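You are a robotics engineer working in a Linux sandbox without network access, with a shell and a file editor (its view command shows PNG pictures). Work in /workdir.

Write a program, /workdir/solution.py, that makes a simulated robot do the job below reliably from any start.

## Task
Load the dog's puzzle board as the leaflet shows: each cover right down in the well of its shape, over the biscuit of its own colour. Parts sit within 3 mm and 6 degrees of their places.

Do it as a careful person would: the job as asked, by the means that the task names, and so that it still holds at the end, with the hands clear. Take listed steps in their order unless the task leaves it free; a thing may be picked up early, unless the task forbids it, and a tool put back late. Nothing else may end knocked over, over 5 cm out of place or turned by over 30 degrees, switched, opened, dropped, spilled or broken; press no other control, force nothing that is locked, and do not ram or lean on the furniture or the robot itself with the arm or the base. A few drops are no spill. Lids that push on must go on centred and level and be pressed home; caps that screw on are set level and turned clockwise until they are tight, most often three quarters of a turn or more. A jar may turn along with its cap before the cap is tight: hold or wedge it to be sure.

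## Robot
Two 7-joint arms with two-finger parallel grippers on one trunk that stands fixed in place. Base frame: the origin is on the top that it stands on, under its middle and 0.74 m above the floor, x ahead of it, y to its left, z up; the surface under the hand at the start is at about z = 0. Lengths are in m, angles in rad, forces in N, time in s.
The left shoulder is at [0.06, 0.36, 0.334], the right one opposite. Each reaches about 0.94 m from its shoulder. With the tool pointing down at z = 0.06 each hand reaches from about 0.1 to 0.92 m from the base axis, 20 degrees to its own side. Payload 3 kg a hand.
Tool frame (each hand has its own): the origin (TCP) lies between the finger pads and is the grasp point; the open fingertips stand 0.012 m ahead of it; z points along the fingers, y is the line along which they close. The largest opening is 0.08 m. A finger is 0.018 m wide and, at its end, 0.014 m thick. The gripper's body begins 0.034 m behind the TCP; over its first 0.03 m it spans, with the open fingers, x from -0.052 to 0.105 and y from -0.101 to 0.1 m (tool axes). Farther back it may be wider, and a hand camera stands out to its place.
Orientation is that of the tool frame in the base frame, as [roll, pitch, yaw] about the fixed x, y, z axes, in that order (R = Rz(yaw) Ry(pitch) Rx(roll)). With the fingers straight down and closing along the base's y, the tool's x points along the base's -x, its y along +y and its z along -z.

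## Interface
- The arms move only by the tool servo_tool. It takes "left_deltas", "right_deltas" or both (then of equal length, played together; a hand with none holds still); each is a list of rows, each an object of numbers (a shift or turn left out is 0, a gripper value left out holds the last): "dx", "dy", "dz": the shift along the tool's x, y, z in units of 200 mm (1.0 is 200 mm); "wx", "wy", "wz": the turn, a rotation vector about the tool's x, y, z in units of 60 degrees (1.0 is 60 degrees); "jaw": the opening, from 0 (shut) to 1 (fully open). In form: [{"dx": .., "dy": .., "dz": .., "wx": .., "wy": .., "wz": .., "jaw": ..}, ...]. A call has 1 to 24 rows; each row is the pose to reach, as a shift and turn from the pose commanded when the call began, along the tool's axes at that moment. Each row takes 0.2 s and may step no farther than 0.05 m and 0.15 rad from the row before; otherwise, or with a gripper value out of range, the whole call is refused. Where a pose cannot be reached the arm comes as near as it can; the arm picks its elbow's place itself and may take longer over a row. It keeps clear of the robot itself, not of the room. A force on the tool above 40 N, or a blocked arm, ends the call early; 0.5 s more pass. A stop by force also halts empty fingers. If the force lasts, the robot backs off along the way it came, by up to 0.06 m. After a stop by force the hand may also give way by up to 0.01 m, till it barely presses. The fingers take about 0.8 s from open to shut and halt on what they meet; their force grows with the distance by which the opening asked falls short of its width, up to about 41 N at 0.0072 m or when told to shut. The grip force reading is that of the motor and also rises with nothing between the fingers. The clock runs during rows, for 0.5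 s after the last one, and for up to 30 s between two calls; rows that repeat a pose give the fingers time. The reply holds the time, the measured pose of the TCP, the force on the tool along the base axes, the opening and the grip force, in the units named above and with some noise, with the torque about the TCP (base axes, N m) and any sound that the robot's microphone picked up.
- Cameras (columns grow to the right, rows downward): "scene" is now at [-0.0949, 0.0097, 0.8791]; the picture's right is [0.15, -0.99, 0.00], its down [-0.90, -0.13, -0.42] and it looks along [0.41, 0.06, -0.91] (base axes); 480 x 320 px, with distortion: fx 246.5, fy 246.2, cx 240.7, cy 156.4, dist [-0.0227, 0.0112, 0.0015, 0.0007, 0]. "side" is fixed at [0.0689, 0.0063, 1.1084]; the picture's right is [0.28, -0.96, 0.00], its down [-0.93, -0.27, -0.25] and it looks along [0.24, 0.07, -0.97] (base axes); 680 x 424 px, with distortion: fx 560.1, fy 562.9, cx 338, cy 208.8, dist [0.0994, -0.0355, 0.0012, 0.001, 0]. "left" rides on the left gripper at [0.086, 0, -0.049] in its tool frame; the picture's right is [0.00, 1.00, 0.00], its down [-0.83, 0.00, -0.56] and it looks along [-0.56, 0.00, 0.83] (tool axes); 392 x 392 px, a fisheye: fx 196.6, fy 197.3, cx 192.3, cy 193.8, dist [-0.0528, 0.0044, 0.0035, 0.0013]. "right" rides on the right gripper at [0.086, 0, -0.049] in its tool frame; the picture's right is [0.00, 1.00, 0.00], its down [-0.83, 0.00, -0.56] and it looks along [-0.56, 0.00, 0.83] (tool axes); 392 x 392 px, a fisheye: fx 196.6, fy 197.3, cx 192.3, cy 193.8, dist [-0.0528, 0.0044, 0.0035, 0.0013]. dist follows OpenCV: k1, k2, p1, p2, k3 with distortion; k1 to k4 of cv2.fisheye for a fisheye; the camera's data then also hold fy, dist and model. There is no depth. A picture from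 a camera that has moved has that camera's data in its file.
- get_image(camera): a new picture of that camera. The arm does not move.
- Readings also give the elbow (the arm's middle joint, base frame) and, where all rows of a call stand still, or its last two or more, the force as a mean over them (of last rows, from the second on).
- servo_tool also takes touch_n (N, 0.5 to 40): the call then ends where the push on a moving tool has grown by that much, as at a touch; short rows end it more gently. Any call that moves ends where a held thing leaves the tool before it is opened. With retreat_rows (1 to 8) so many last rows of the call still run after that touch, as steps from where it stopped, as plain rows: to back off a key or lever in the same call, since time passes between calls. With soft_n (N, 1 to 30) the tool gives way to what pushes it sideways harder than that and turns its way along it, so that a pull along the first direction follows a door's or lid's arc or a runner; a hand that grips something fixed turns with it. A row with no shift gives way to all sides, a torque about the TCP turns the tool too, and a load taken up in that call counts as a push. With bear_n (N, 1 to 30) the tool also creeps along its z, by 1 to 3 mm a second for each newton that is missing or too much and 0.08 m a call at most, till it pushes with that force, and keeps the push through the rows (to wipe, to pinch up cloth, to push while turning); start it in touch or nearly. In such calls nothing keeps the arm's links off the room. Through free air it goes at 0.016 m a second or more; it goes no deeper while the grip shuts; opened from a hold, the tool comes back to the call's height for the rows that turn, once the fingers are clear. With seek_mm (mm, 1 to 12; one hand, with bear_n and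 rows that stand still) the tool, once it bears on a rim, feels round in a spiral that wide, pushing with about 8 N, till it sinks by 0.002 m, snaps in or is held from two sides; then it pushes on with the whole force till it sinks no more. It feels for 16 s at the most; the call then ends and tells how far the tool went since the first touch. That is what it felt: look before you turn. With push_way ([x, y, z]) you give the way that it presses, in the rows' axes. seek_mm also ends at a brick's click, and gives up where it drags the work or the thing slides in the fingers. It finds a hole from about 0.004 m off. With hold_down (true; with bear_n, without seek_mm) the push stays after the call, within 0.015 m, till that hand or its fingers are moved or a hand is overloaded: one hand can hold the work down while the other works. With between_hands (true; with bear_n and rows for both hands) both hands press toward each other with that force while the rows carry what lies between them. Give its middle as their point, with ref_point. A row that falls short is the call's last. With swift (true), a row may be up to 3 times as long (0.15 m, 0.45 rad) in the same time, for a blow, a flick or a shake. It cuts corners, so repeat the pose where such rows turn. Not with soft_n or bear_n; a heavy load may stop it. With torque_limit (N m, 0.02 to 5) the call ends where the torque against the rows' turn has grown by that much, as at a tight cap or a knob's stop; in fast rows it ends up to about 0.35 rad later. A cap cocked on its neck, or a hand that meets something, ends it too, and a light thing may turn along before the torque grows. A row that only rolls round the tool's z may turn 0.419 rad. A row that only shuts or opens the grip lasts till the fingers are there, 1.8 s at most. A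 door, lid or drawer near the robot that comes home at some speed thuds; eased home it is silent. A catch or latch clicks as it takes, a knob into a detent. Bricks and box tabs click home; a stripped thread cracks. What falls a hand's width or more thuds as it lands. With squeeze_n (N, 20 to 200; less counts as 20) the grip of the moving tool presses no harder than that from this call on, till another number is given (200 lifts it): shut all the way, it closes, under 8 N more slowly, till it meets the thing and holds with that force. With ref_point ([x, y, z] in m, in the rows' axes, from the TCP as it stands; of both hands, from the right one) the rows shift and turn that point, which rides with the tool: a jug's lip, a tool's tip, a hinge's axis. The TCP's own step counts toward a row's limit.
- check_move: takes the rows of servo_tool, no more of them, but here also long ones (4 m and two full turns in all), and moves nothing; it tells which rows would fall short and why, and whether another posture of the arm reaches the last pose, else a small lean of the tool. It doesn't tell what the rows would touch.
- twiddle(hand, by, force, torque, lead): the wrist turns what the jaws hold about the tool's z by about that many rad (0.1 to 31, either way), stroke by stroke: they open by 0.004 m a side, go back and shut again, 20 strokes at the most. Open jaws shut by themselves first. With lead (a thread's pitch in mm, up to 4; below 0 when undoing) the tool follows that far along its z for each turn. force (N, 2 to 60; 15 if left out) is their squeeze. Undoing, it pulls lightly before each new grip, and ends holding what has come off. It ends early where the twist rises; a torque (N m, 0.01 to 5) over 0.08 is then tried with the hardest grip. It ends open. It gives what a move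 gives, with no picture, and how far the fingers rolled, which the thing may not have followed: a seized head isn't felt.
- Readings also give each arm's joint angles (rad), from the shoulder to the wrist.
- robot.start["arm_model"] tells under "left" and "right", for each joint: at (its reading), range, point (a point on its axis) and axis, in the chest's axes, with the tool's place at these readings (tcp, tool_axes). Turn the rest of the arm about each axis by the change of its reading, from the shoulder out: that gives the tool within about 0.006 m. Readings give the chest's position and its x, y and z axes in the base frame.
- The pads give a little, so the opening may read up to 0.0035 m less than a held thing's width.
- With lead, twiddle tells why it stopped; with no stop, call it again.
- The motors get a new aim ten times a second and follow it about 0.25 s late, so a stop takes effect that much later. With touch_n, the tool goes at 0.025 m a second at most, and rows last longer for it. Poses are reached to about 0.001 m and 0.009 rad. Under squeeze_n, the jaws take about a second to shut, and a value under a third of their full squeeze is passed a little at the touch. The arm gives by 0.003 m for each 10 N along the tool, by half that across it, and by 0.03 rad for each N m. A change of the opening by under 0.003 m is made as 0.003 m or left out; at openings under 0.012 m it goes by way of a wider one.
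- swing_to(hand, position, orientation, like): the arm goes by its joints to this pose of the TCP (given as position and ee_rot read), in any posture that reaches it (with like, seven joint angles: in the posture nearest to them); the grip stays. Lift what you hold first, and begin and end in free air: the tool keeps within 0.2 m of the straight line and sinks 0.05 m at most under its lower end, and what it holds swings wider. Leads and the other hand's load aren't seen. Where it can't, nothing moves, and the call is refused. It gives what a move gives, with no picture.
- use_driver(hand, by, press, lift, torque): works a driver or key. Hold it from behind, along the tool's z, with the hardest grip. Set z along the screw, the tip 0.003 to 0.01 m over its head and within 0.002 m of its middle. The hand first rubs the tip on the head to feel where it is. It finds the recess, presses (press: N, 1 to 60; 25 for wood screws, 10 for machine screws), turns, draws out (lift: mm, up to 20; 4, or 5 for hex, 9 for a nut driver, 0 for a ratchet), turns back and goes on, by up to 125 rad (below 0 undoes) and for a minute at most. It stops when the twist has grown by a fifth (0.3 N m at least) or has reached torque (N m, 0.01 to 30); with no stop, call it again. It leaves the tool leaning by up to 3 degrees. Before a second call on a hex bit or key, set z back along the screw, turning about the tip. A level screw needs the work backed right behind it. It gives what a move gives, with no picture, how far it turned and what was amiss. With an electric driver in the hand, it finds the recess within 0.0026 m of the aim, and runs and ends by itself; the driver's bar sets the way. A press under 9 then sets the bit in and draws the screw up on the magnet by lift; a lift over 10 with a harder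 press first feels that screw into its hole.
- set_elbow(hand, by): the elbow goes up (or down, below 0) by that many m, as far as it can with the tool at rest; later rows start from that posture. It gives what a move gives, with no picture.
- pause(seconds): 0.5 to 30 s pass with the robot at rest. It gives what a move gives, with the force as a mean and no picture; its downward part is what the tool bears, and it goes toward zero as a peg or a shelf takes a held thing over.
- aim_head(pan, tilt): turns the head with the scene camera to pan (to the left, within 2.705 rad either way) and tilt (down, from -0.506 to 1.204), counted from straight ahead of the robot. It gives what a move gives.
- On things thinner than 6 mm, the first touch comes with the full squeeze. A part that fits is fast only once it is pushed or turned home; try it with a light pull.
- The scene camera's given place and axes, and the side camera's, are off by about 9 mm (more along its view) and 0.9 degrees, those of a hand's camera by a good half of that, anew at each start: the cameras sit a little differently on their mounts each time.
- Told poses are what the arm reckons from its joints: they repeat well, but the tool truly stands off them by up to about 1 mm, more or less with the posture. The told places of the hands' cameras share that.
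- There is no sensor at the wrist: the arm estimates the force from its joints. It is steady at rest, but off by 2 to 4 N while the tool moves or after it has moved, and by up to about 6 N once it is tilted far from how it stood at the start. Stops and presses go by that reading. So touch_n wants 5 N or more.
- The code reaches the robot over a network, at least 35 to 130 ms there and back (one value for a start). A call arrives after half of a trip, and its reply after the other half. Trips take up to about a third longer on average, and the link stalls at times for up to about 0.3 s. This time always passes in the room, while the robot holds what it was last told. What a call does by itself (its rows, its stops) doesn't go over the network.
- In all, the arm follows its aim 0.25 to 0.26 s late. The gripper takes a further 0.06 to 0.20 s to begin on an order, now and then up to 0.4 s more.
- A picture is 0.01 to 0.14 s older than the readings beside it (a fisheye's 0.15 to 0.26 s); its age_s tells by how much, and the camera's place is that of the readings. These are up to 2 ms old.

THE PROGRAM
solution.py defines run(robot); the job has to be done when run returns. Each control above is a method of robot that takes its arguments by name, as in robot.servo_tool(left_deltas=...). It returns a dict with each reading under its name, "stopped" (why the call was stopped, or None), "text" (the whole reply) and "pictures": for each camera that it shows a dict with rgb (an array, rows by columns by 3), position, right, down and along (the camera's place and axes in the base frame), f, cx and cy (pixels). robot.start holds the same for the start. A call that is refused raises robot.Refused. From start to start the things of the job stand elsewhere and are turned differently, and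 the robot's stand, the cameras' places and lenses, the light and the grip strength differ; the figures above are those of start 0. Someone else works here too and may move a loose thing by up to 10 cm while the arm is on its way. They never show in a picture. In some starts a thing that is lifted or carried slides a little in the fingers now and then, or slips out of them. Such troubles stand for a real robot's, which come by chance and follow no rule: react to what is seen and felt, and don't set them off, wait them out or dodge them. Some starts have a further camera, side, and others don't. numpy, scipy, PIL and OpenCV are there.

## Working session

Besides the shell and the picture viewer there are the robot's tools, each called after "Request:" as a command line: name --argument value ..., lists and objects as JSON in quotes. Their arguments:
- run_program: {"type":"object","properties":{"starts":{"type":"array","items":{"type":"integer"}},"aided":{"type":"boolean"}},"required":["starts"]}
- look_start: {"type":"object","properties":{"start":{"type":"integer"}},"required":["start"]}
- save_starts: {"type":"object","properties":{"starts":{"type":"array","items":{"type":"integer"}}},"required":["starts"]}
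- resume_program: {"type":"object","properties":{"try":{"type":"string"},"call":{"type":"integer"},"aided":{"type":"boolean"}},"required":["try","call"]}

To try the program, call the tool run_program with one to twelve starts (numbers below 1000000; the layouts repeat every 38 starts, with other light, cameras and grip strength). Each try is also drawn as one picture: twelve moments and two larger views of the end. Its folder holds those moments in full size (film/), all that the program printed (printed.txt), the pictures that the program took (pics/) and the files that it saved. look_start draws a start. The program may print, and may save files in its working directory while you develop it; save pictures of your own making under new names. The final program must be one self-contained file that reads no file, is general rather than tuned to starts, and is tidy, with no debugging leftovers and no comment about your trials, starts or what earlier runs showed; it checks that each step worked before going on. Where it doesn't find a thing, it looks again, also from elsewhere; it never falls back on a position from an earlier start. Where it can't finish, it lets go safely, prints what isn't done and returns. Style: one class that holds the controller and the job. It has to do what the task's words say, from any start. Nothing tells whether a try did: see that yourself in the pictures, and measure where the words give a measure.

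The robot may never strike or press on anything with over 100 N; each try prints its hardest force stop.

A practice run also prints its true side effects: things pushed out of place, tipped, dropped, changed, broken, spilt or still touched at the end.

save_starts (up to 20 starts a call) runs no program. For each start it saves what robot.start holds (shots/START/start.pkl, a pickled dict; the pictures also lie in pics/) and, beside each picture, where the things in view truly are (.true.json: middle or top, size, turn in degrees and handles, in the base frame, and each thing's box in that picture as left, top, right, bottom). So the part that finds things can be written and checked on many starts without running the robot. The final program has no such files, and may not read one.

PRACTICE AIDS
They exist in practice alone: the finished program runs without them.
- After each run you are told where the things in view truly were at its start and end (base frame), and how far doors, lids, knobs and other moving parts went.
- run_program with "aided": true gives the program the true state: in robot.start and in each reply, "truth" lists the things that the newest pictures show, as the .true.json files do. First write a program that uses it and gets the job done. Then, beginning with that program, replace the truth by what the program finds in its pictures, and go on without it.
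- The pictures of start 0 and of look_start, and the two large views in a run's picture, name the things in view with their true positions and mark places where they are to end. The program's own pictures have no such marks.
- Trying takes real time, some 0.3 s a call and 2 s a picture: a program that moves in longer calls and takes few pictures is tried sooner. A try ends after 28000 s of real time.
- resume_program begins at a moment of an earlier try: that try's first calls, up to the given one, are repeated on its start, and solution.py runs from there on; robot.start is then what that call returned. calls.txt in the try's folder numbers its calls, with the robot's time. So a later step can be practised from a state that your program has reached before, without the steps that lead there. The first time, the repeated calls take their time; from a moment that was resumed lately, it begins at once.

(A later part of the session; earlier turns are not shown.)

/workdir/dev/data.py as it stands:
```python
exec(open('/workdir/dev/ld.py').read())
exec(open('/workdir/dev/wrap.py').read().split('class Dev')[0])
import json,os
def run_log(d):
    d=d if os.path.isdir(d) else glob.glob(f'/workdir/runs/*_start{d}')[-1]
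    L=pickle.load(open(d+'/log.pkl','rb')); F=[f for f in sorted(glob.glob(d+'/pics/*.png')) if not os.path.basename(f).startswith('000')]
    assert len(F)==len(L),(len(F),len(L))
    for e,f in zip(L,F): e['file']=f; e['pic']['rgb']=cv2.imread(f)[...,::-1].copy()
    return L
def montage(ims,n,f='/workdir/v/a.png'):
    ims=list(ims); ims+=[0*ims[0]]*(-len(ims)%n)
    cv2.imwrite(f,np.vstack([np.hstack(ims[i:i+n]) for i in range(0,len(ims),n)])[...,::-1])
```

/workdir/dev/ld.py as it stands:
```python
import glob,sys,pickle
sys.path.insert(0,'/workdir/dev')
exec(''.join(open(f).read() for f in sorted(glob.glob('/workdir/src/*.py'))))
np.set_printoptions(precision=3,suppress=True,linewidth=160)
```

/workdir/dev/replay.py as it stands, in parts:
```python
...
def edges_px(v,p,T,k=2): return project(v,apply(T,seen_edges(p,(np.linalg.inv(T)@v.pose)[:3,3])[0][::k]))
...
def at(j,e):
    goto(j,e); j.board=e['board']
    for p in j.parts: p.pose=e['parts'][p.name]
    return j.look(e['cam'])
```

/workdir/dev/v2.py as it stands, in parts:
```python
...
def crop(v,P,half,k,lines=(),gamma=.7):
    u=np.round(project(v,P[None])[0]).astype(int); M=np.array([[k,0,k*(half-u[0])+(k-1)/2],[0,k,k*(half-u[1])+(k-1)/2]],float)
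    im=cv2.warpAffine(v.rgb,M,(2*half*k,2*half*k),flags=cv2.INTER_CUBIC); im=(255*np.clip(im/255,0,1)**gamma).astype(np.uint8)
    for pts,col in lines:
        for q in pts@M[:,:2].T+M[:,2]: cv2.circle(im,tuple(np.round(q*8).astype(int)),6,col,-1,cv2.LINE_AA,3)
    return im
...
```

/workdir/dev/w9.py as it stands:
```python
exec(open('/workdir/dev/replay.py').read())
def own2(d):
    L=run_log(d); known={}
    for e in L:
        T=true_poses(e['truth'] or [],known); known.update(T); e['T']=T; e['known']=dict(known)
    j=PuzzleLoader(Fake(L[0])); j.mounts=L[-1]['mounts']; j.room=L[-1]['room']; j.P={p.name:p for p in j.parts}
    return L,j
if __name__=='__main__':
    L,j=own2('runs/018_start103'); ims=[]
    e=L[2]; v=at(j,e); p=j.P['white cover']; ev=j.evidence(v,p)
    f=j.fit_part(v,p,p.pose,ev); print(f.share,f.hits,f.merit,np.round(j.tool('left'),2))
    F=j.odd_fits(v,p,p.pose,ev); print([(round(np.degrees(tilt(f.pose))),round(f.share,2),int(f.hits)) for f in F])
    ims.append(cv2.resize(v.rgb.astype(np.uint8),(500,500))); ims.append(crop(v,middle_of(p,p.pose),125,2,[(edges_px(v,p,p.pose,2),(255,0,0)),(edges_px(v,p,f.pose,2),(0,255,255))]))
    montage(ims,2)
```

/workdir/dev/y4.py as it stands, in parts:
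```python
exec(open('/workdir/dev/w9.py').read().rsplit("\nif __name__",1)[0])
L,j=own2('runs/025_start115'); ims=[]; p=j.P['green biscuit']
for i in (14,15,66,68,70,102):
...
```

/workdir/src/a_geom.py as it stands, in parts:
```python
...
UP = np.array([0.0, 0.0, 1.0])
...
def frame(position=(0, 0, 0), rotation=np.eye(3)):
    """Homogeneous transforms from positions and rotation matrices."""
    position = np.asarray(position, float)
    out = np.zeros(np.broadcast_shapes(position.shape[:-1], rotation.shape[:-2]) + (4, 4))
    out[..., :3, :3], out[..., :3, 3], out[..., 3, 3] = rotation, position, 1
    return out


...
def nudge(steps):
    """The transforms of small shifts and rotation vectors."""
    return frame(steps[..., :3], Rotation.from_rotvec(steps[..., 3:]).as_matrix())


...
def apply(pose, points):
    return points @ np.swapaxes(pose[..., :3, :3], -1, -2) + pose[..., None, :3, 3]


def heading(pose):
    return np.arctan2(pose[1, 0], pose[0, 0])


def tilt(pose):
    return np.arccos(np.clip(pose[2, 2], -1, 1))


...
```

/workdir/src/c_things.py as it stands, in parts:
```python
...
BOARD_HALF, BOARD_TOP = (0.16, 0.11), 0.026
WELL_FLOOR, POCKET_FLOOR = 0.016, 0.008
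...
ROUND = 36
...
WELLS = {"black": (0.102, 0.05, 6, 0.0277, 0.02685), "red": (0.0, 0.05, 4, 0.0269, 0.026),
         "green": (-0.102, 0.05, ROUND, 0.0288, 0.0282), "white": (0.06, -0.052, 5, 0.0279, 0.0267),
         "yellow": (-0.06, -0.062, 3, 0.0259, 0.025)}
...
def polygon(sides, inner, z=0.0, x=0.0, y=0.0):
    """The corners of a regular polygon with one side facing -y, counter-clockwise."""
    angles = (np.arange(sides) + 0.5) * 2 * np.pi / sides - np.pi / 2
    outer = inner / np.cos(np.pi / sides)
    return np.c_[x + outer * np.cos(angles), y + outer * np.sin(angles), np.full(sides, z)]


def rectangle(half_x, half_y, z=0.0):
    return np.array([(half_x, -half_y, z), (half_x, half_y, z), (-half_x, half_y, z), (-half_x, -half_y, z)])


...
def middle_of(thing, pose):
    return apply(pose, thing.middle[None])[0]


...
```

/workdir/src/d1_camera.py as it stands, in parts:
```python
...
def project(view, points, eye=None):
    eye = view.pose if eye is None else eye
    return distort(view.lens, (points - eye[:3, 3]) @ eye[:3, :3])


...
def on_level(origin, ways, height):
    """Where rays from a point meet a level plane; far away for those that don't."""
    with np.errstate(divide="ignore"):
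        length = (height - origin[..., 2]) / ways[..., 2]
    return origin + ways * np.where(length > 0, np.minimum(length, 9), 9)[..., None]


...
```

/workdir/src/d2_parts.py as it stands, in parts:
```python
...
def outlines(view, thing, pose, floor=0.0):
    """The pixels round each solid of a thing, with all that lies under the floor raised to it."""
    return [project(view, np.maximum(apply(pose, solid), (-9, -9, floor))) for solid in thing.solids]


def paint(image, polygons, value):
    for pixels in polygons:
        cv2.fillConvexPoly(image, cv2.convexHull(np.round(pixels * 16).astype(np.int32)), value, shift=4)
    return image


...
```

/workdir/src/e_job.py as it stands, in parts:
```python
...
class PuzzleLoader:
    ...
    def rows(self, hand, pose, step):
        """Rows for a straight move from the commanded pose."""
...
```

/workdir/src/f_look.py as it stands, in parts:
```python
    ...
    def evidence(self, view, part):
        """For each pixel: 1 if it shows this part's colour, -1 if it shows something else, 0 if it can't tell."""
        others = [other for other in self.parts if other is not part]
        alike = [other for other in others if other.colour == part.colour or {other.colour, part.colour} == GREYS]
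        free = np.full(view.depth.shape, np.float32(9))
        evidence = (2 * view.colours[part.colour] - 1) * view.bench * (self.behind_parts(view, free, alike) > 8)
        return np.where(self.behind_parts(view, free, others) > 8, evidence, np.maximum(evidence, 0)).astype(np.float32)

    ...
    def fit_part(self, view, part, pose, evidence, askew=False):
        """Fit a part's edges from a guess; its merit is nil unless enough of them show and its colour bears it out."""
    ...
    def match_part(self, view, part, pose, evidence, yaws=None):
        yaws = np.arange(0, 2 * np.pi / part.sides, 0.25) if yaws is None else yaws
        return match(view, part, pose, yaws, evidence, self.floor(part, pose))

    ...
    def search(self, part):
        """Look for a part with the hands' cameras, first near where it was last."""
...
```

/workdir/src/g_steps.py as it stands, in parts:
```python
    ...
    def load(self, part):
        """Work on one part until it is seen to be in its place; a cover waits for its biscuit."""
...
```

Request:
run_program --starts '[116,117,118,119]' --aided true

```text
start 116: the program ran to its end; ended at 1034 s after 784 calls; force stops 0; side effects: none; picture: runs/026_start116/film.png
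truly, at the start (base frame, m): puzzle board middle [0.369, -0.04, 0.013], turned -91.0 degrees; bone biscuit middle [0.292, -0.256, 0.008], turned -149.0 degrees; round cover middle [0.385, 0.241, 0.028], turned 81.0 degrees; bone biscuit middle [0.31, 0.173, 0.008], turned 132.0 degrees; square cover middle [0.395, -0.31, 0.028], turned -135.0 degrees; bone biscuit middle [0.288, -0.517, 0.008], turned 83.0 degrees; six-sided cover middle [0.275, 0.34, 0.028], turned -82.0 degrees; bone biscuit middle [0.135, -0.196, 0.008], turned -36.0 degrees; three-sided cover middle [0.371, -0.432, 0.028], turned 8.0 degrees; bone biscuit middle [0.151, 0.144, 0.008], turned -102.0 degrees; five-sided cover middle [0.317, 0.453, 0.028], turned 174.0 degrees; dog toys carton middle [0.565, 0.4, 0.045], turned -93.0 degrees; leaflet middle [0.605, -0.016, 0.133], turned -90.0 degrees; dog leads carton middle [0.57, -0.49, 0.045], turned -88.0 degrees
truly, at the end (base frame, m): puzzle board middle [0.369, -0.04, 0.013], turned -91.0 degrees; bone biscuit middle [0.42, 0.062, 0.016], turned -91.0 degrees; round cover middle [0.42, 0.062, 0.044], turned -54.0 degrees; bone biscuit middle [0.419, -0.04, 0.016], turned -91.0 degrees; square cover middle [0.419, -0.041, 0.044], turned 179.0 degrees; bone biscuit middle [0.418, -0.143, 0.016], turned -91.0 degrees; six-sided cover middle [0.417, -0.144, 0.044], turned -91.0 degrees; bone biscuit middle [0.308, 0.02, 0.016], turned 89.0 degrees; three-sided cover middle [0.301, 0.01, 0.044], turned 148.0 degrees; bone biscuit middle [0.315, -0.099, 0.016], turned 89.0 degrees; five-sided cover middle [0.317, -0.097, 0.044], turned -19.0 degrees
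Trouble: staged drop
Trouble: staged drop
Trouble: the red cover doesn't lie as it seemed to
Trouble: the left hand met something above the red cover
Trouble: staged drop
Trouble: staged drop
Trouble: staged drop
The board is loaded.
cpu 121 calls 784 pics 98

start 117: the program ran to its end; ended at 887 s after 659 calls; force stops 0; side effects: none; picture: runs/026_start117/film.png
truly, at the start (base frame, m): puzzle board middle [0.368, 0.025, 0.013], turned -177.0 degrees; bone biscuit middle [0.248, -0.198, 0.008], turned -57.0 degrees; round cover middle [0.486, 0.246, 0.028], turned -3.0 degrees; bone biscuit middle [0.416, 0.254, 0.008], turned 137.0 degrees; square cover middle [0.435, -0.16, 0.028], turned 88.0 degrees; bone biscuit middle [0.353, -0.393, 0.008], turned 67.0 degrees; six-sided cover middle [0.485, 0.34, 0.028], turned -55.0 degrees; bone biscuit middle [0.347, -0.261, 0.008], turned 56.0 degrees; three-sided cover middle [0.457, -0.381, 0.028], turned -94.0 degrees; bone biscuit middle [0.273, 0.248, 0.008], turned -47.0 degrees; five-sided cover middle [0.359, 0.401, 0.028], turned 26.0 degrees; dog toys carton middle [0.665, 0.45, 0.045], turned -93.0 degrees; leaflet middle [0.686, -0.02, 0.133], turned -86.0 degrees; dog leads carton middle [0.67, -0.44, 0.045], turned -88.0 degrees
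truly, at the end (base frame, m): puzzle board middle [0.368, 0.025, 0.013], turned -177.0 degrees; bone biscuit middle [0.471, -0.021, 0.016], turned 3.0 degrees; round cover middle [0.471, -0.021, 0.044], turned 3.0 degrees; bone biscuit middle [0.37, -0.025, 0.016], turned 3.0 degrees; square cover middle [0.37, -0.025, 0.044], turned -88.0 degrees; bone biscuit middle [0.268, -0.029, 0.016], turned 3.0 degrees; six-sided cover middle [0.268, -0.03, 0.044], turned 3.0 degrees; bone biscuit middle [0.426, 0.09, 0.016], turned 2.0 degrees; three-sided cover middle [0.425, 0.076, 0.044], turned -177.0 degrees; bone biscuit middle [0.306, 0.074, 0.016], turned -178.0 degrees; five-sided cover middle [0.303, 0.073, 0.044], turned 111.0 degrees
Trouble: staged drop
Trouble: the red cover doesn't lie as it seemed to
Trouble: staged drop
Trouble: staged drop
Trouble: the white cover doesn't lie as it seemed to
Trouble: staged drop
Trouble: the yellow cover doesn't lie as it seemed to
The board is loaded.
cpu 93 calls 659 pics 81

start 118: the program ran to its end; ended at 1669 s after 1030 calls; force stops 0; side effects: none; picture: runs/026_start118/film.png
truly, at the start (base frame, m): puzzle board middle [0.3, 0.038, 0.013], turned 174.0 degrees; bone biscuit middle [0.164, -0.239, 0.008], turned 113.0 degrees; round cover middle [0.333, 0.241, 0.028], turned 108.0 degrees; bone biscuit middle [0.142, 0.223, 0.008], turned -20.0 degrees; square cover middle [0.377, -0.268, 0.028], turned -131.0 degrees; bone biscuit middle [0.226, -0.234, 0.008], turned -149.0 degrees; six-sided cover middle [0.431, 0.289, 0.028], turned -88.0 degrees; bone biscuit middle [0.232, -0.135, 0.008], turned -102.0 degrees; three-sided cover middle [0.303, -0.39, 0.028], turned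 72.0 degrees; bone biscuit middle [0.306, 0.302, 0.008], turned -2.0 degrees; five-sided cover middle [0.336, 0.445, 0.028], turned -14.0 degrees; leaflet middle [0.608, -0.022, 0.133], turned -95.0 degrees; dog toys carton middle [0.615, 0.45, 0.045], turned -93.0 degrees
truly, at the end (base frame, m): puzzle board middle [0.3, 0.038, 0.013], turned 174.0 degrees; bone biscuit middle [0.397, -0.023, 0.016], turned 174.0 degrees; round cover middle [0.396, -0.022, 0.044], turned 105.0 degrees; bone biscuit middle [0.295, -0.009, 0.016], turned 175.0 degrees; square cover middle [0.294, -0.012, 0.044], turned 84.0 degrees; bone biscuit middle [0.193, 0.0, 0.016], turned -6.0 degrees; six-sided cover middle [0.193, 0.0, 0.044], turned 174.0 degrees; bone biscuit middle [0.29, -0.025, 0.025], turned 174.0 degrees; three-sided cover middle [0.303, -0.39, 0.028], turned 72.0 degrees; bone biscuit middle [0.246, 0.097, 0.016], turned 174.0 degrees; five-sided cover middle [0.36, 0.082, 0.039], turned -152.0 degrees
Trouble: the white cover doesn't lie as it seemed to
Trouble: the fingers didn't close on the white cover
Trouble: the white cover is no longer where it was
Trouble: the white cover doesn't lie as it seemed to
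Trouble: the white cover is no longer where it was
Trouble: the white cover doesn't lie as it seemed to
Trouble: the white cover doesn't lie as it seemed to
Not in place: yellow biscuit, white cover, yellow cover
cpu 428 calls 1030 pics 168

start 119: the program ran to its end; ended at 1212 s after 843 calls; force stops 0; side effects: none; picture: runs/026_start119/film.png
truly, at the start (base frame, m): puzzle board middle [0.45, -0.093, 0.013], turned -87.0 degrees; bone biscuit middle [0.305, -0.441, 0.008], turned 6.0 degrees; round cover middle [0.417, 0.157, 0.028], turned -110.0 degrees; bone biscuit middle [0.306, 0.165, 0.008], turned 169.0 degrees; square cover middle [0.421, -0.348, 0.028], turned -6.0 degrees; bone biscuit middle [0.402, -0.444, 0.008], turned 79.0 degrees; six-sided cover middle [0.494, 0.25, 0.028], turned 124.0 degrees; bone biscuit middle [0.27, -0.343, 0.008], turned -151.0 degrees; three-sided cover middle [0.403, -0.563, 0.028], turned -146.0 degrees; bone biscuit middle [0.211, 0.151, 0.008], turned 30.0 degrees; five-sided cover middle [0.326, 0.338, 0.028], turned 142.0 degrees; leaflet middle [0.684, -0.102, 0.133], turned -91.0 degrees; dog toys carton middle [0.665, 0.35, 0.045], turned -93.0 degrees; dog leads carton middle [0.67, -0.54, 0.045], turned -88.0 degrees
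truly, at the end (base frame, m): puzzle board middle [0.45, -0.093, 0.013], turned -87.0 degrees; bone biscuit middle [0.493, 0.012, 0.016], turned -86.0 degrees; round cover middle [0.494, 0.012, 0.044], turned -21.0 degrees; bone biscuit middle [0.5, -0.09, 0.016], turned -86.0 degrees; square cover middle [0.5, -0.091, 0.044], turned -176.0 degrees; bone biscuit middle [0.506, -0.192, 0.016], turned 93.0 degrees; six-sided cover middle [0.507, -0.192, 0.044], turned -87.0 degrees; bone biscuit middle [0.384, -0.037, 0.016], turned 94.0 degrees; three-sided cover middle [0.379, -0.048, 0.044], turned 153.0 degrees; bone biscuit middle [0.401, -0.157, 0.016], turned -86.0 degrees; five-sided cover middle [0.4, -0.155, 0.044], turned 57.0 degrees
Trouble: the black cover doesn't lie as it seemed to
Trouble: staged drop
Trouble: the red cover doesn't lie as it seemed to
Trouble: staged drop
Trouble: staged drop
Trouble: the white cover doesn't lie as it seemed to
Trouble: staged drop
The board is loaded.
cpu 134 calls 843 pics 109
```

```bash
cd /workdir; cat > dev/y5.py <<'E'
exec(open('/workdir/dev/w9.py').read().rsplit("\nif __name__",1)[0])
import re
for d in sys.argv[1:]:
    L,j=own2(d); t=open(d+'/dev.txt').read().split('\n'); o=[]
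    for i,l in enumerate(t):
        if 'DROP' in l:
            n=' '.join(l.split()[1:3]); k=max(int(m.group(1)) for x in t[:i] if (m:=re.search(r'\] p(\d+) ',x)))
            e=next((e for e in L[k+1:] if n in e['T']),None)
            if e is None: o.append(n+' ?'); continue
            c=apply(np.linalg.inv(e['known']['puzzle board']),e['T'][n+'/centre'][None])[0]
            rest=t[i+2:]; end=next((q for q,x in enumerate(rest) if 'ok=True' in x),len(rest)); tries=sum(x[:1]=='[' for x in rest[:end])
            o.append(f"{n[0]}{n.split()[1][0]} t{e['T'][n+'/tilt']} z{1000*c[2]:.0f} e{1000*(abs(c[:2])-BOARD_HALF).max():.0f} n{tries}")
    print(d[-3:],' | '.join(o))
E
OMP_NUM_THREADS=1 python dev/y5.py runs/026_start11?; grep -vE "sight \[|down: left|inspect share" runs/026_start118/dev.txt | cut -c1-150 | sed 's/ share.*err/ err/' | awk '/DROP yellow biscuit/{p=1} p' | head -24
```

```text
116 bb t90 z9 e83 n9 | rb t180 z8 e55 n3 | gb t0 z34 e-1 n1 | wb t180 z8 e69 n5 | yb t0 z8 e16 n2 | bc t0 z54 e-93 n1 | rc t120 z22 e109 n5 | gc t0 z54 e-7 n1 | wc t0 z54 e-62 n1 | yc t0 z54 e-1 n3
117 bb t0 z8 e25 n3 | rb t0 z8 e20 n2 | gb t0 z34 e-3 n1 | wb t0 z34 e-26 n1 | yb t0 z34 e-37 n1 | bc t0 z54 e-79 n1 | rc t120 z22 e162 n4 | gc t0 z54 e-4 n1 | wc t122 z21 e77 n3 | yc t119 z16 e64 n3
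118 bb t90 z9 e45 n10 | rb t0 z34 e-44 n1 | gb t0 z34 e-23 n1 | wb t180 z8 e49 n15 | yb t42 z27 e-46 n13 | bc t0 z54 e-12 n1 | rc t120 z22 e62 n4 | gc t124 z23 e124 n6 | wc t108 z38 e-61 n35
119 bb t180 z8 e57 n16 | rb t180 z8 e71 n13 | gb t0 z24 e-73 n10 | wb t180 z8 e64 n4 | yb t0 z8 e36 n1 | bc t122 z23 e102 n8 | rc t120 z22 e109 n3 | gc t0 z54 e-103 n1 | wc t122 z21 e120 n4 | yc t0 z28 e49 n1
   DROP yellow biscuit [0.011 0.062 0.058]
Trouble: staged drop
[384] t=525 yellow biscuit left final=True cost 0.8 lean 0 w18 sh0
   [389] p45 inspect ODD est tilt 0 true 42 [ 0.288 -0.025  0.027] centre err [-5.7 -0.9  7.1] share 0.5 upright 0.5
Trouble: the fingers didn't close on the yellow biscuit
[399] t=544 yellow biscuit left final=True cost 1.1 lean 0 w18 sh0
   [404] p47 inspect ODD est tilt 0 true 65 [ 0.289 -0.026  0.025] centre err [5.5 0.6 9.1] share 0.64 upright 0.64
[404] t=552 yellow biscuit right final=True cost 0.8 lean 0 w18 sh0
   [411] p48 inspect ODD est tilt 90 true 65 [ 0.289 -0.026  0.025] centre err [-2.3  1.6  9.7] share 0.52 upright 0.5
Trouble: the yellow biscuit doesn't lie as it seemed to
[415] t=568 yellow biscuit left final=False cost 3.5 lean -40 w35 sh8
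   [420] p50 inspect ODD est tilt 12 true 65 [ 0.289 -0.026  0.025] centre err [0.8 0.5 6.3] share 0.71 upright 0.64
Trouble: the yellow biscuit doesn't lie as it seemed to
[424] t=581 yellow biscuit left final=True cost 1.6 lean 0 w18 sh0
   [429] p52 inspect ODD est tilt 90 true 65 [ 0.289 -0.026  0.025] centre err [4.8 3.4 9.7] share 0.66 upright 0.61
Trouble: the yellow biscuit doesn't lie as it seemed to
[433] t=594 yellow biscuit left final=False cost 4.0 lean 50 w35 sh9
   [438] p54 inspect ODD est tilt 90 true 65 [ 0.289 -0.026  0.025] centre err [ 6.6 -8.2  9.7] share 0.44 upright 0.28
[438] t=602 yellow biscuit left final=False cost 3.9 lean 50 w35 sh9
   [442] p55 inspect ODD est tilt 18 true 65 [ 0.289 -0.026  0.025] centre err [  6.7 -22.5  14.1] share 0.54 upright 0.32
Trouble: the yellow biscuit doesn't lie as it seemed to
[445] t=613 yellow biscuit right final=True cost 1.0 lean 0 w18 sh0
   [450] p57 inspect ODD est tilt 0 true 65 [ 0.289 -0.026  0.025] centre err [ 4.  -3.9  9.2] share 0.62 upright 0.62
[450] t=619 yellow biscuit right final=True cost 1.0 lean 0 w18 sh0
```

```bash
cd /workdir && cat > dev/y6.py <<'E'
exec(open('/workdir/dev/w9.py').read().rsplit("\nif __name__",1)[0])
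def relief_of(board, parts):
    """A map, in mm steps, of the heights of the board and of these parts."""
    relief = np.zeros((1600, 800), np.float32)
    levels = [(board, rectangle(*BOARD_HALF, BOARD_TOP))]
    for x, y, sides, inner, _ in WELLS.values():
        levels += [(board, polygon(sides, inner, WELL_FLOOR, x, y)), (board, polygon(ROUND, 0.0212, POCKET_FLOOR, x, y))]
    solids = [apply(part.pose, solid) for part in parts for solid in part.solids]
    for corners in [apply(*level) for level in levels] + sorted(solids, key=lambda corners: corners[:, 2].max()):
        paint(relief, [1000 * corners[:, :2] + (0, 800)], corners[:, 2].max())
    return relief

def dropped(part, poses, relief):
    points = apply(poses, np.vstack([rows[::3, 0] for _, rows in part.shape]))
    column, row = np.clip(1000 * points[..., :2] + (0.5, 800.5), 0, (799, 1599)).astype(int).T
    return frame((relief[row, column].T - points[..., 2]).max(1)[:, None] * UP) @ poses

def leanings(view, part, near, relief, evidence, N=2500, K=16, M=40, neg=None):
    chance, eye, centred = np.random.default_rng(0), view.pose[:3, 3], frame(-part.middle)
    middle = middle_of(part, near)
    centre = project(view, middle[None])[0]
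    scale = 16 / (np.linalg.norm(part.corners - part.middle, axis=1).max() * view.lens[1] / np.linalg.norm(middle - eye))
    patch = cv2.warpAffine(np.maximum(evidence, (neg or (0.4 if part.cover else 1)) * evidence), np.c_[np.eye(2) * scale, 32 - scale * centre], (64, 64))
    def scores(poses):
        shapes = zip(*[(pixels - centre) * scale + 32 for pixels in outlines(view, part, poses)])
        return np.array([(paint(np.zeros_like(patch), one, 1) * patch).sum() for one in shapes])
    places = on_level(eye, middle - eye, chance.uniform(0.008, 0.06, N)) + chance.normal(0, 0.003, (N, 3))
    poses = dropped(part, frame(places, Rotation.random(N, chance).as_matrix()) @ centred, relief)
    found = []
    for pose in poses[np.argsort(-scores(poses))[:K]]:
        for size in (1, 0.7, 0.5, 0.3, 0.2):
            steps = chance.normal(0, size, (M, 6)) * (0.003, 0.003, 0, 0.25, 0.25, 0.25); steps[0]=0
            about = frame(middle_of(part, pose))
            tried = dropped(part, about @ nudge(steps) @ np.linalg.inv(about) @ pose, relief)
            s=scores(tried); pose = tried[s.argmax()]
        found.append((s.max(), pose))
    return sorted(found, key=lambda one: -one[0]), scores
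def cases(runs,lo=4,hi=176):
    for d in runs:
        L,j=own2(d)
        for i,e in enumerate(L):
            n=e['focus']
            if e['tag'][2:3]==['inspect'] or e['tag'][3:4]==['inspect']:
                if n in e['T'] and lo<=e['T'][n+'/tilt']<=hi and e['parts'][n] is not None: yield d,L,j,i,e,j.P[n]
def judge(p,e,P):
    c=(p.corners.max(0)+p.corners.min(0))/2; t=np.degrees(tilt(P)); T=e['T'][p.name+'/tilt']
    return round(1000*np.linalg.norm(apply(P,c[None])[0]-e['T'][p.name+'/centre'])),round(abs(t-T) if p.cover else min(abs(t-T),abs(180-t-T)))
if __name__=='__main__':
    ims=[]; k=0
    for d,L,j,i,e,p in cases(['runs/025_start115','runs/026_start118'],20,115):
        if e['T'][p.name+'/tilt']==90: continue
        k+=1
        if k%3: continue
        v=at(j,e); ev=j.evidence(v,p); t0=time.time(); near=j.match_part(v,p,p.pose,ev).pose
        F,sc=leanings(v,p,near,relief_of(j.board,[q for q in j.parts if q is not p and q.pose is not None]),ev); t1=time.time()
        fits=[j.fit_part(v,p,P,ev,True) for _,P in F[:8]]; b=max(fits,key=lambda f:f.merit)
        print(d[-3:],i,p.name,e['T'][p.name+'/tilt'],f'{t1-t0:.1f}s',' '.join(f'{s:.0f}/{f.share:.2f}{judge(p,e,f.pose)}' for (s,_),f in zip(F[:5],fits)),'->',judge(p,e,b.pose),round(b.share,2))
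        ims.append(cv2.resize(crop(v,e['T'][p.name+'/centre'],80 if p.cover else 55,3,[(edges_px(v,p,b.pose,2),(0,255,255))]),(250,250),interpolation=cv2.INTER_AREA))
    montage(ims,5)
E
python - <<'E'
import pickle
print([e['tag'] for e in pickle.load(open('/workdir/runs/025_start115/log.pkl','rb'))[7:10]])
E
OMP_NUM_THREADS=1 python dev/y6.py
```

```text
[['look', 'look', 'inspect', 'inspect'], ['look', 'look', 'sight', 'sight'], ['look', 'look', 'inspect', 'inspect']]
115 66 green biscuit 58 0.2s 462/0.81(2, 0) 460/0.90(2, 0) 460/0.90(2, 0) 456/0.91(2, 0) 456/0.85(2, 7) -> (2, 0) 0.91
115 69 green biscuit 58 0.2s 485/0.71(2, 6) 483/0.72(2, 1) 481/0.69(2, 7) 480/0.73(2, 0) 469/0.66(2, 7) -> (2, 0) 0.73
115 102 green biscuit 58 0.2s 582/0.89(2, 3) 568/0.84(2, 6) 564/0.62(9, 30) 563/0.96(2, 11) 561/0.87(2, 6) -> (2, 11) 0.96
118 48 yellow biscuit 65 0.2s -24/0.52(25, 20) -27/0.49(26, 22) -28/0.36(22, 21) -29/0.51(26, 23) -30/0.52(27, 23) -> (25, 20) 0.52
118 54 yellow biscuit 65 0.2s 17/0.33(188, 31) 17/0.23(175, 24) 17/0.43(182, 11) 17/0.34(167, 4) 17/0.34(170, 3) -> (167, 4) 0.34
118 58 yellow biscuit 65 0.2s -22/0.42(14, 15) -22/0.43(21, 24) -24/0.36(15, 11) -25/0.36(16, 16) -26/0.35(20, 17) -> (14, 15) 0.42
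118 97 white cover 108 0.4s 2/0.50(165, 42) 2/0.48(169, 39) 2/0.53(165, 41) 2/0.47(164, 50) 2/0.47(168, 61) -> (165, 42) 0.5
118 103 white cover 108 0.4s 0/0.00(381, 36) 0/0.00(444, 24) 0/0.00(499, 31) 0/0.00(487, 8) 0/0.00(354, 64) -> (381, 36) 0.0
118 108 white cover 108 0.4s 113/0.32(208, 49) 113/0.26(210, 66) 112/0.26(210, 66) 112/0.22(219, 73) 111/0.23(225, 58) -> (208, 49) 0.32
118 113 white cover 108 0.4s 316/0.40(23, 16) 315/0.45(22, 17) 315/0.41(20, 12) 314/0.39(23, 14) 314/0.38(24, 2) -> (21, 83) 0.6
118 120 white cover 108 0.4s 444/0.29(125, 16) 377/0.24(130, 12) 328/0.26(149, 22) 325/0.31(140, 95) 322/0.27(147, 24) -> (151, 14) 0.43
118 126 white cover 108 0.4s 89/0.39(20, 13) 87/0.35(12, 45) 87/0.33(8, 45) 86/0.30(17, 80) 85/0.35(14, 43) -> (20, 13) 0.39
118 132 white cover 108 0.4s 412/0.29(126, 15) 404/0.29(118, 13) 386/0.24(124, 13) 383/0.27(124, 17) 371/0.33(132, 13) -> (133, 11) 0.38
118 138 white cover 108 0.4s 185/0.42(6, 28) 183/0.31(15, 103) 183/0.38(4, 26) 182/0.31(16, 92) 181/0.27(14, 97) -> (6, 28) 0.42
118 145 white cover 108 0.4s 368/0.35(110, 32) 354/0.36(112, 3) 351/0.33(114, 6) 346/0.33(97, 15) 338/0.35(103, 20) -> (109, 28) 0.36
118 151 white cover 108 0.4s 449/0.30(120, 27) 430/0.34(133, 15) 430/0.36(140, 4) 429/0.40(137, 94) 429/0.25(132, 11) -> (137, 94) 0.4
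118 157 white cover 104 0.4s 354/0.31(45, 71) 347/0.35(42, 45) 347/0.34(43, 49) 346/0.31(50, 54) 342/0.38(41, 48) -> (41, 48) 0.38
118 163 white cover 104 0.4s 158/0.63(11, 16) 158/0.59(11, 31) 157/0.41(11, 53) 157/0.44(9, 49) 157/0.56(12, 35) -> (11, 16) 0.63
```

View /workdir/v/a.png

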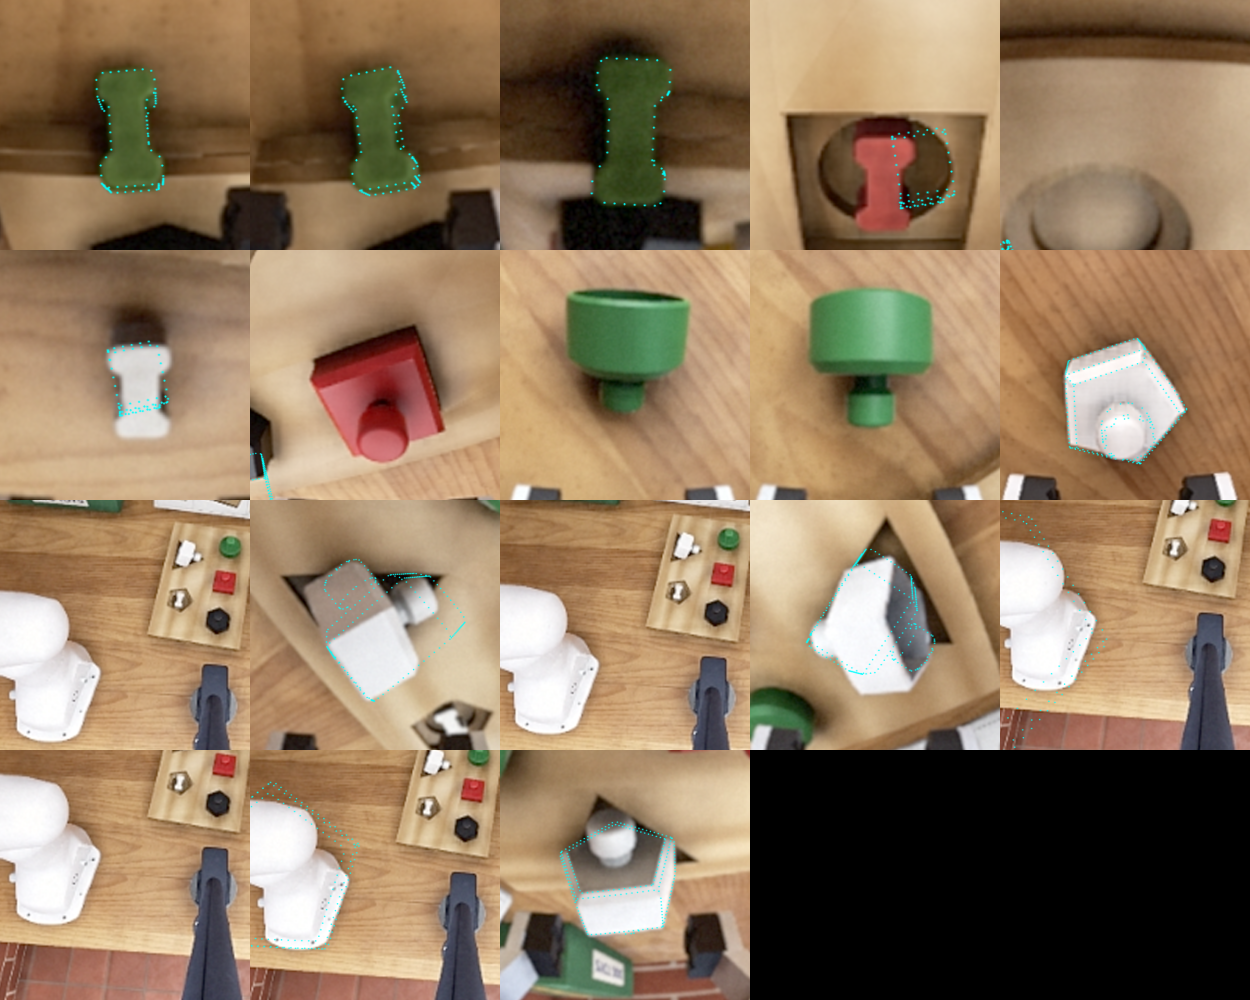

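```bash
cd /workdir && sed -i "s|sorted(glob.glob(d+'/pics/\*.png'))|sorted(glob.glob(d+'/pics/*.png'),key=lambda f:int(os.path.basename(f).split('_')[0]))|" dev/data.py && OMP_NUM_THREADS=1 python dev/y6.py | tail -15
```

```text
118 48 yellow biscuit 65 0.2s 352/0.64(1, 7) 351/0.71(1, 7) 347/0.53(9, 30) 345/0.53(17, 18) 345/0.65(2, 34) -> (1, 7) 0.71
118 54 yellow biscuit 65 0.2s 204/0.57(4, 35) 203/0.70(5, 30) 202/0.57(3, 42) 202/0.56(9, 32) 202/0.54(8, 39) -> (2, 1) 0.79
118 58 yellow biscuit 65 0.2s 334/0.53(12, 43) 332/0.52(14, 45) 329/0.57(16, 8) 328/0.48(19, 48) 328/0.54(17, 10) -> (8, 12) 0.66
118 97 white cover 108 0.4s 220/0.28(15, 28) 220/0.38(11, 42) 219/0.31(21, 36) 219/0.28(14, 45) 218/0.44(15, 41) -> (15, 41) 0.44
118 103 white cover 108 0.3s 156/0.43(14, 33) 154/0.52(12, 31) 152/0.33(13, 17) 152/0.36(6, 33) 152/0.35(10, 35) -> (12, 31) 0.52
118 108 white cover 108 0.3s 113/0.28(13, 92) 112/0.42(18, 40) 112/0.26(17, 100) 112/0.36(19, 30) 112/0.40(16, 42) -> (18, 40) 0.42
118 113 white cover 108 0.3s 232/0.36(13, 9) 232/0.35(8, 12) 232/0.37(11, 16) 231/0.37(10, 4) 230/0.38(13, 17) -> (18, 17) 0.38
118 120 white cover 108 0.4s 195/0.34(20, 106) 194/0.32(20, 106) 194/0.34(10, 61) 193/0.37(16, 4) 193/0.33(18, 108) -> (9, 60) 0.38
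118 126 white cover 108 0.3s 220/0.46(20, 40) 220/0.34(20, 40) 220/0.48(21, 40) 219/0.50(17, 41) 219/0.40(13, 33) -> (20, 40) 0.52
118 132 white cover 108 0.3s 164/0.39(10, 65) 163/0.38(19, 100) 163/0.48(25, 102) 163/0.44(14, 26) 162/0.38(5, 52) -> (25, 102) 0.48
118 138 white cover 108 0.4s 78/0.37(12, 18) 77/0.42(12, 12) 77/0.36(16, 19) 77/0.36(13, 22) 75/0.35(17, 43) -> (12, 12) 0.42
118 145 white cover 108 0.3s 164/0.46(27, 19) 161/0.50(16, 2) 161/0.44(19, 66) 161/0.42(16, 23) 161/0.52(22, 37) -> (22, 37) 0.52
118 151 white cover 108 0.3s 193/0.43(11, 27) 193/0.47(11, 26) 192/0.36(12, 24) 191/0.45(12, 26) 191/0.36(18, 30) -> (11, 26) 0.47
118 157 white cover 104 0.4s 137/0.57(9, 8) 132/0.46(12, 29) 132/0.46(12, 28) 131/0.53(11, 33) 130/0.50(13, 18) -> (9, 8) 0.57
118 163 white cover 104 0.3s 164/0.54(17, 15) 162/0.57(18, 16) 162/0.44(13, 21) 162/0.39(11, 18) 158/0.31(20, 81) -> (18, 16) 0.57
```

View /workdir/v/a.png

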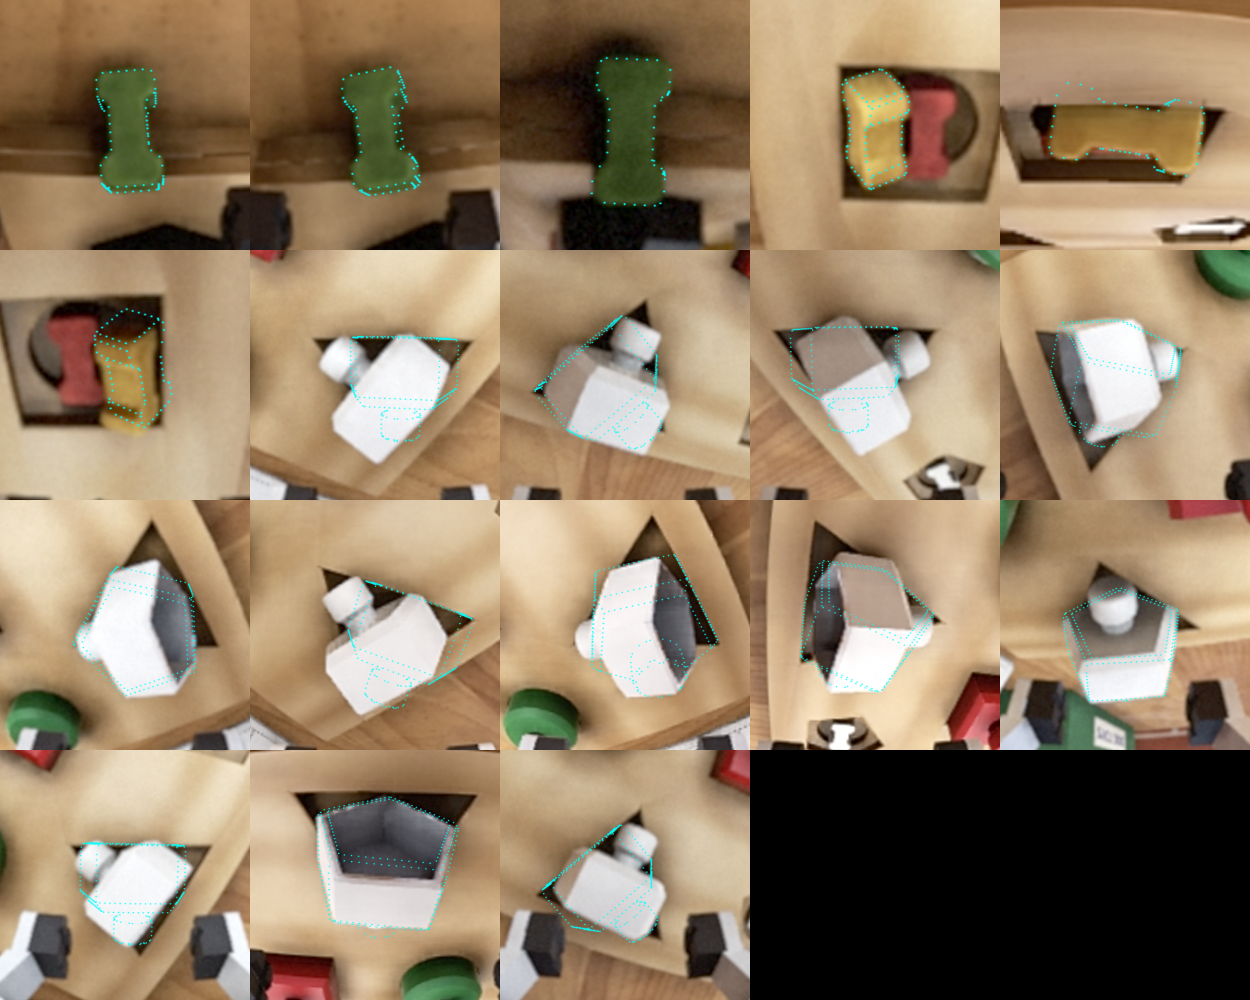

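```bash
cd /workdir && cat > dev/y7.py <<'E'
exec(open('/workdir/dev/y6.py').read().rsplit("\nif __name__",1)[0])
L,j=own2('runs/026_start118'); p=j.P['white cover']; A=[];B=[]
for i in (97,103,108,113,120,138):
    e=L[i]; v=at(j,e); ev=j.evidence(v,p); c=e['T'][p.name+'/centre']; A.append(crop(v,c,100,1,gamma=1))
    w=SimpleNamespace(**vars(v)); w.rgb=np.dstack([127+127*ev]*3); B.append(crop(w,c,100,1,gamma=1))
montage(A+B,6); print(e['T'][p.name+'/centre'], np.degrees(heading(e['T'][p.name])))
E
OMP_NUM_THREADS=1 python dev/y7.py
```

```text
[0.4 0.1 0. ] -156.0
```

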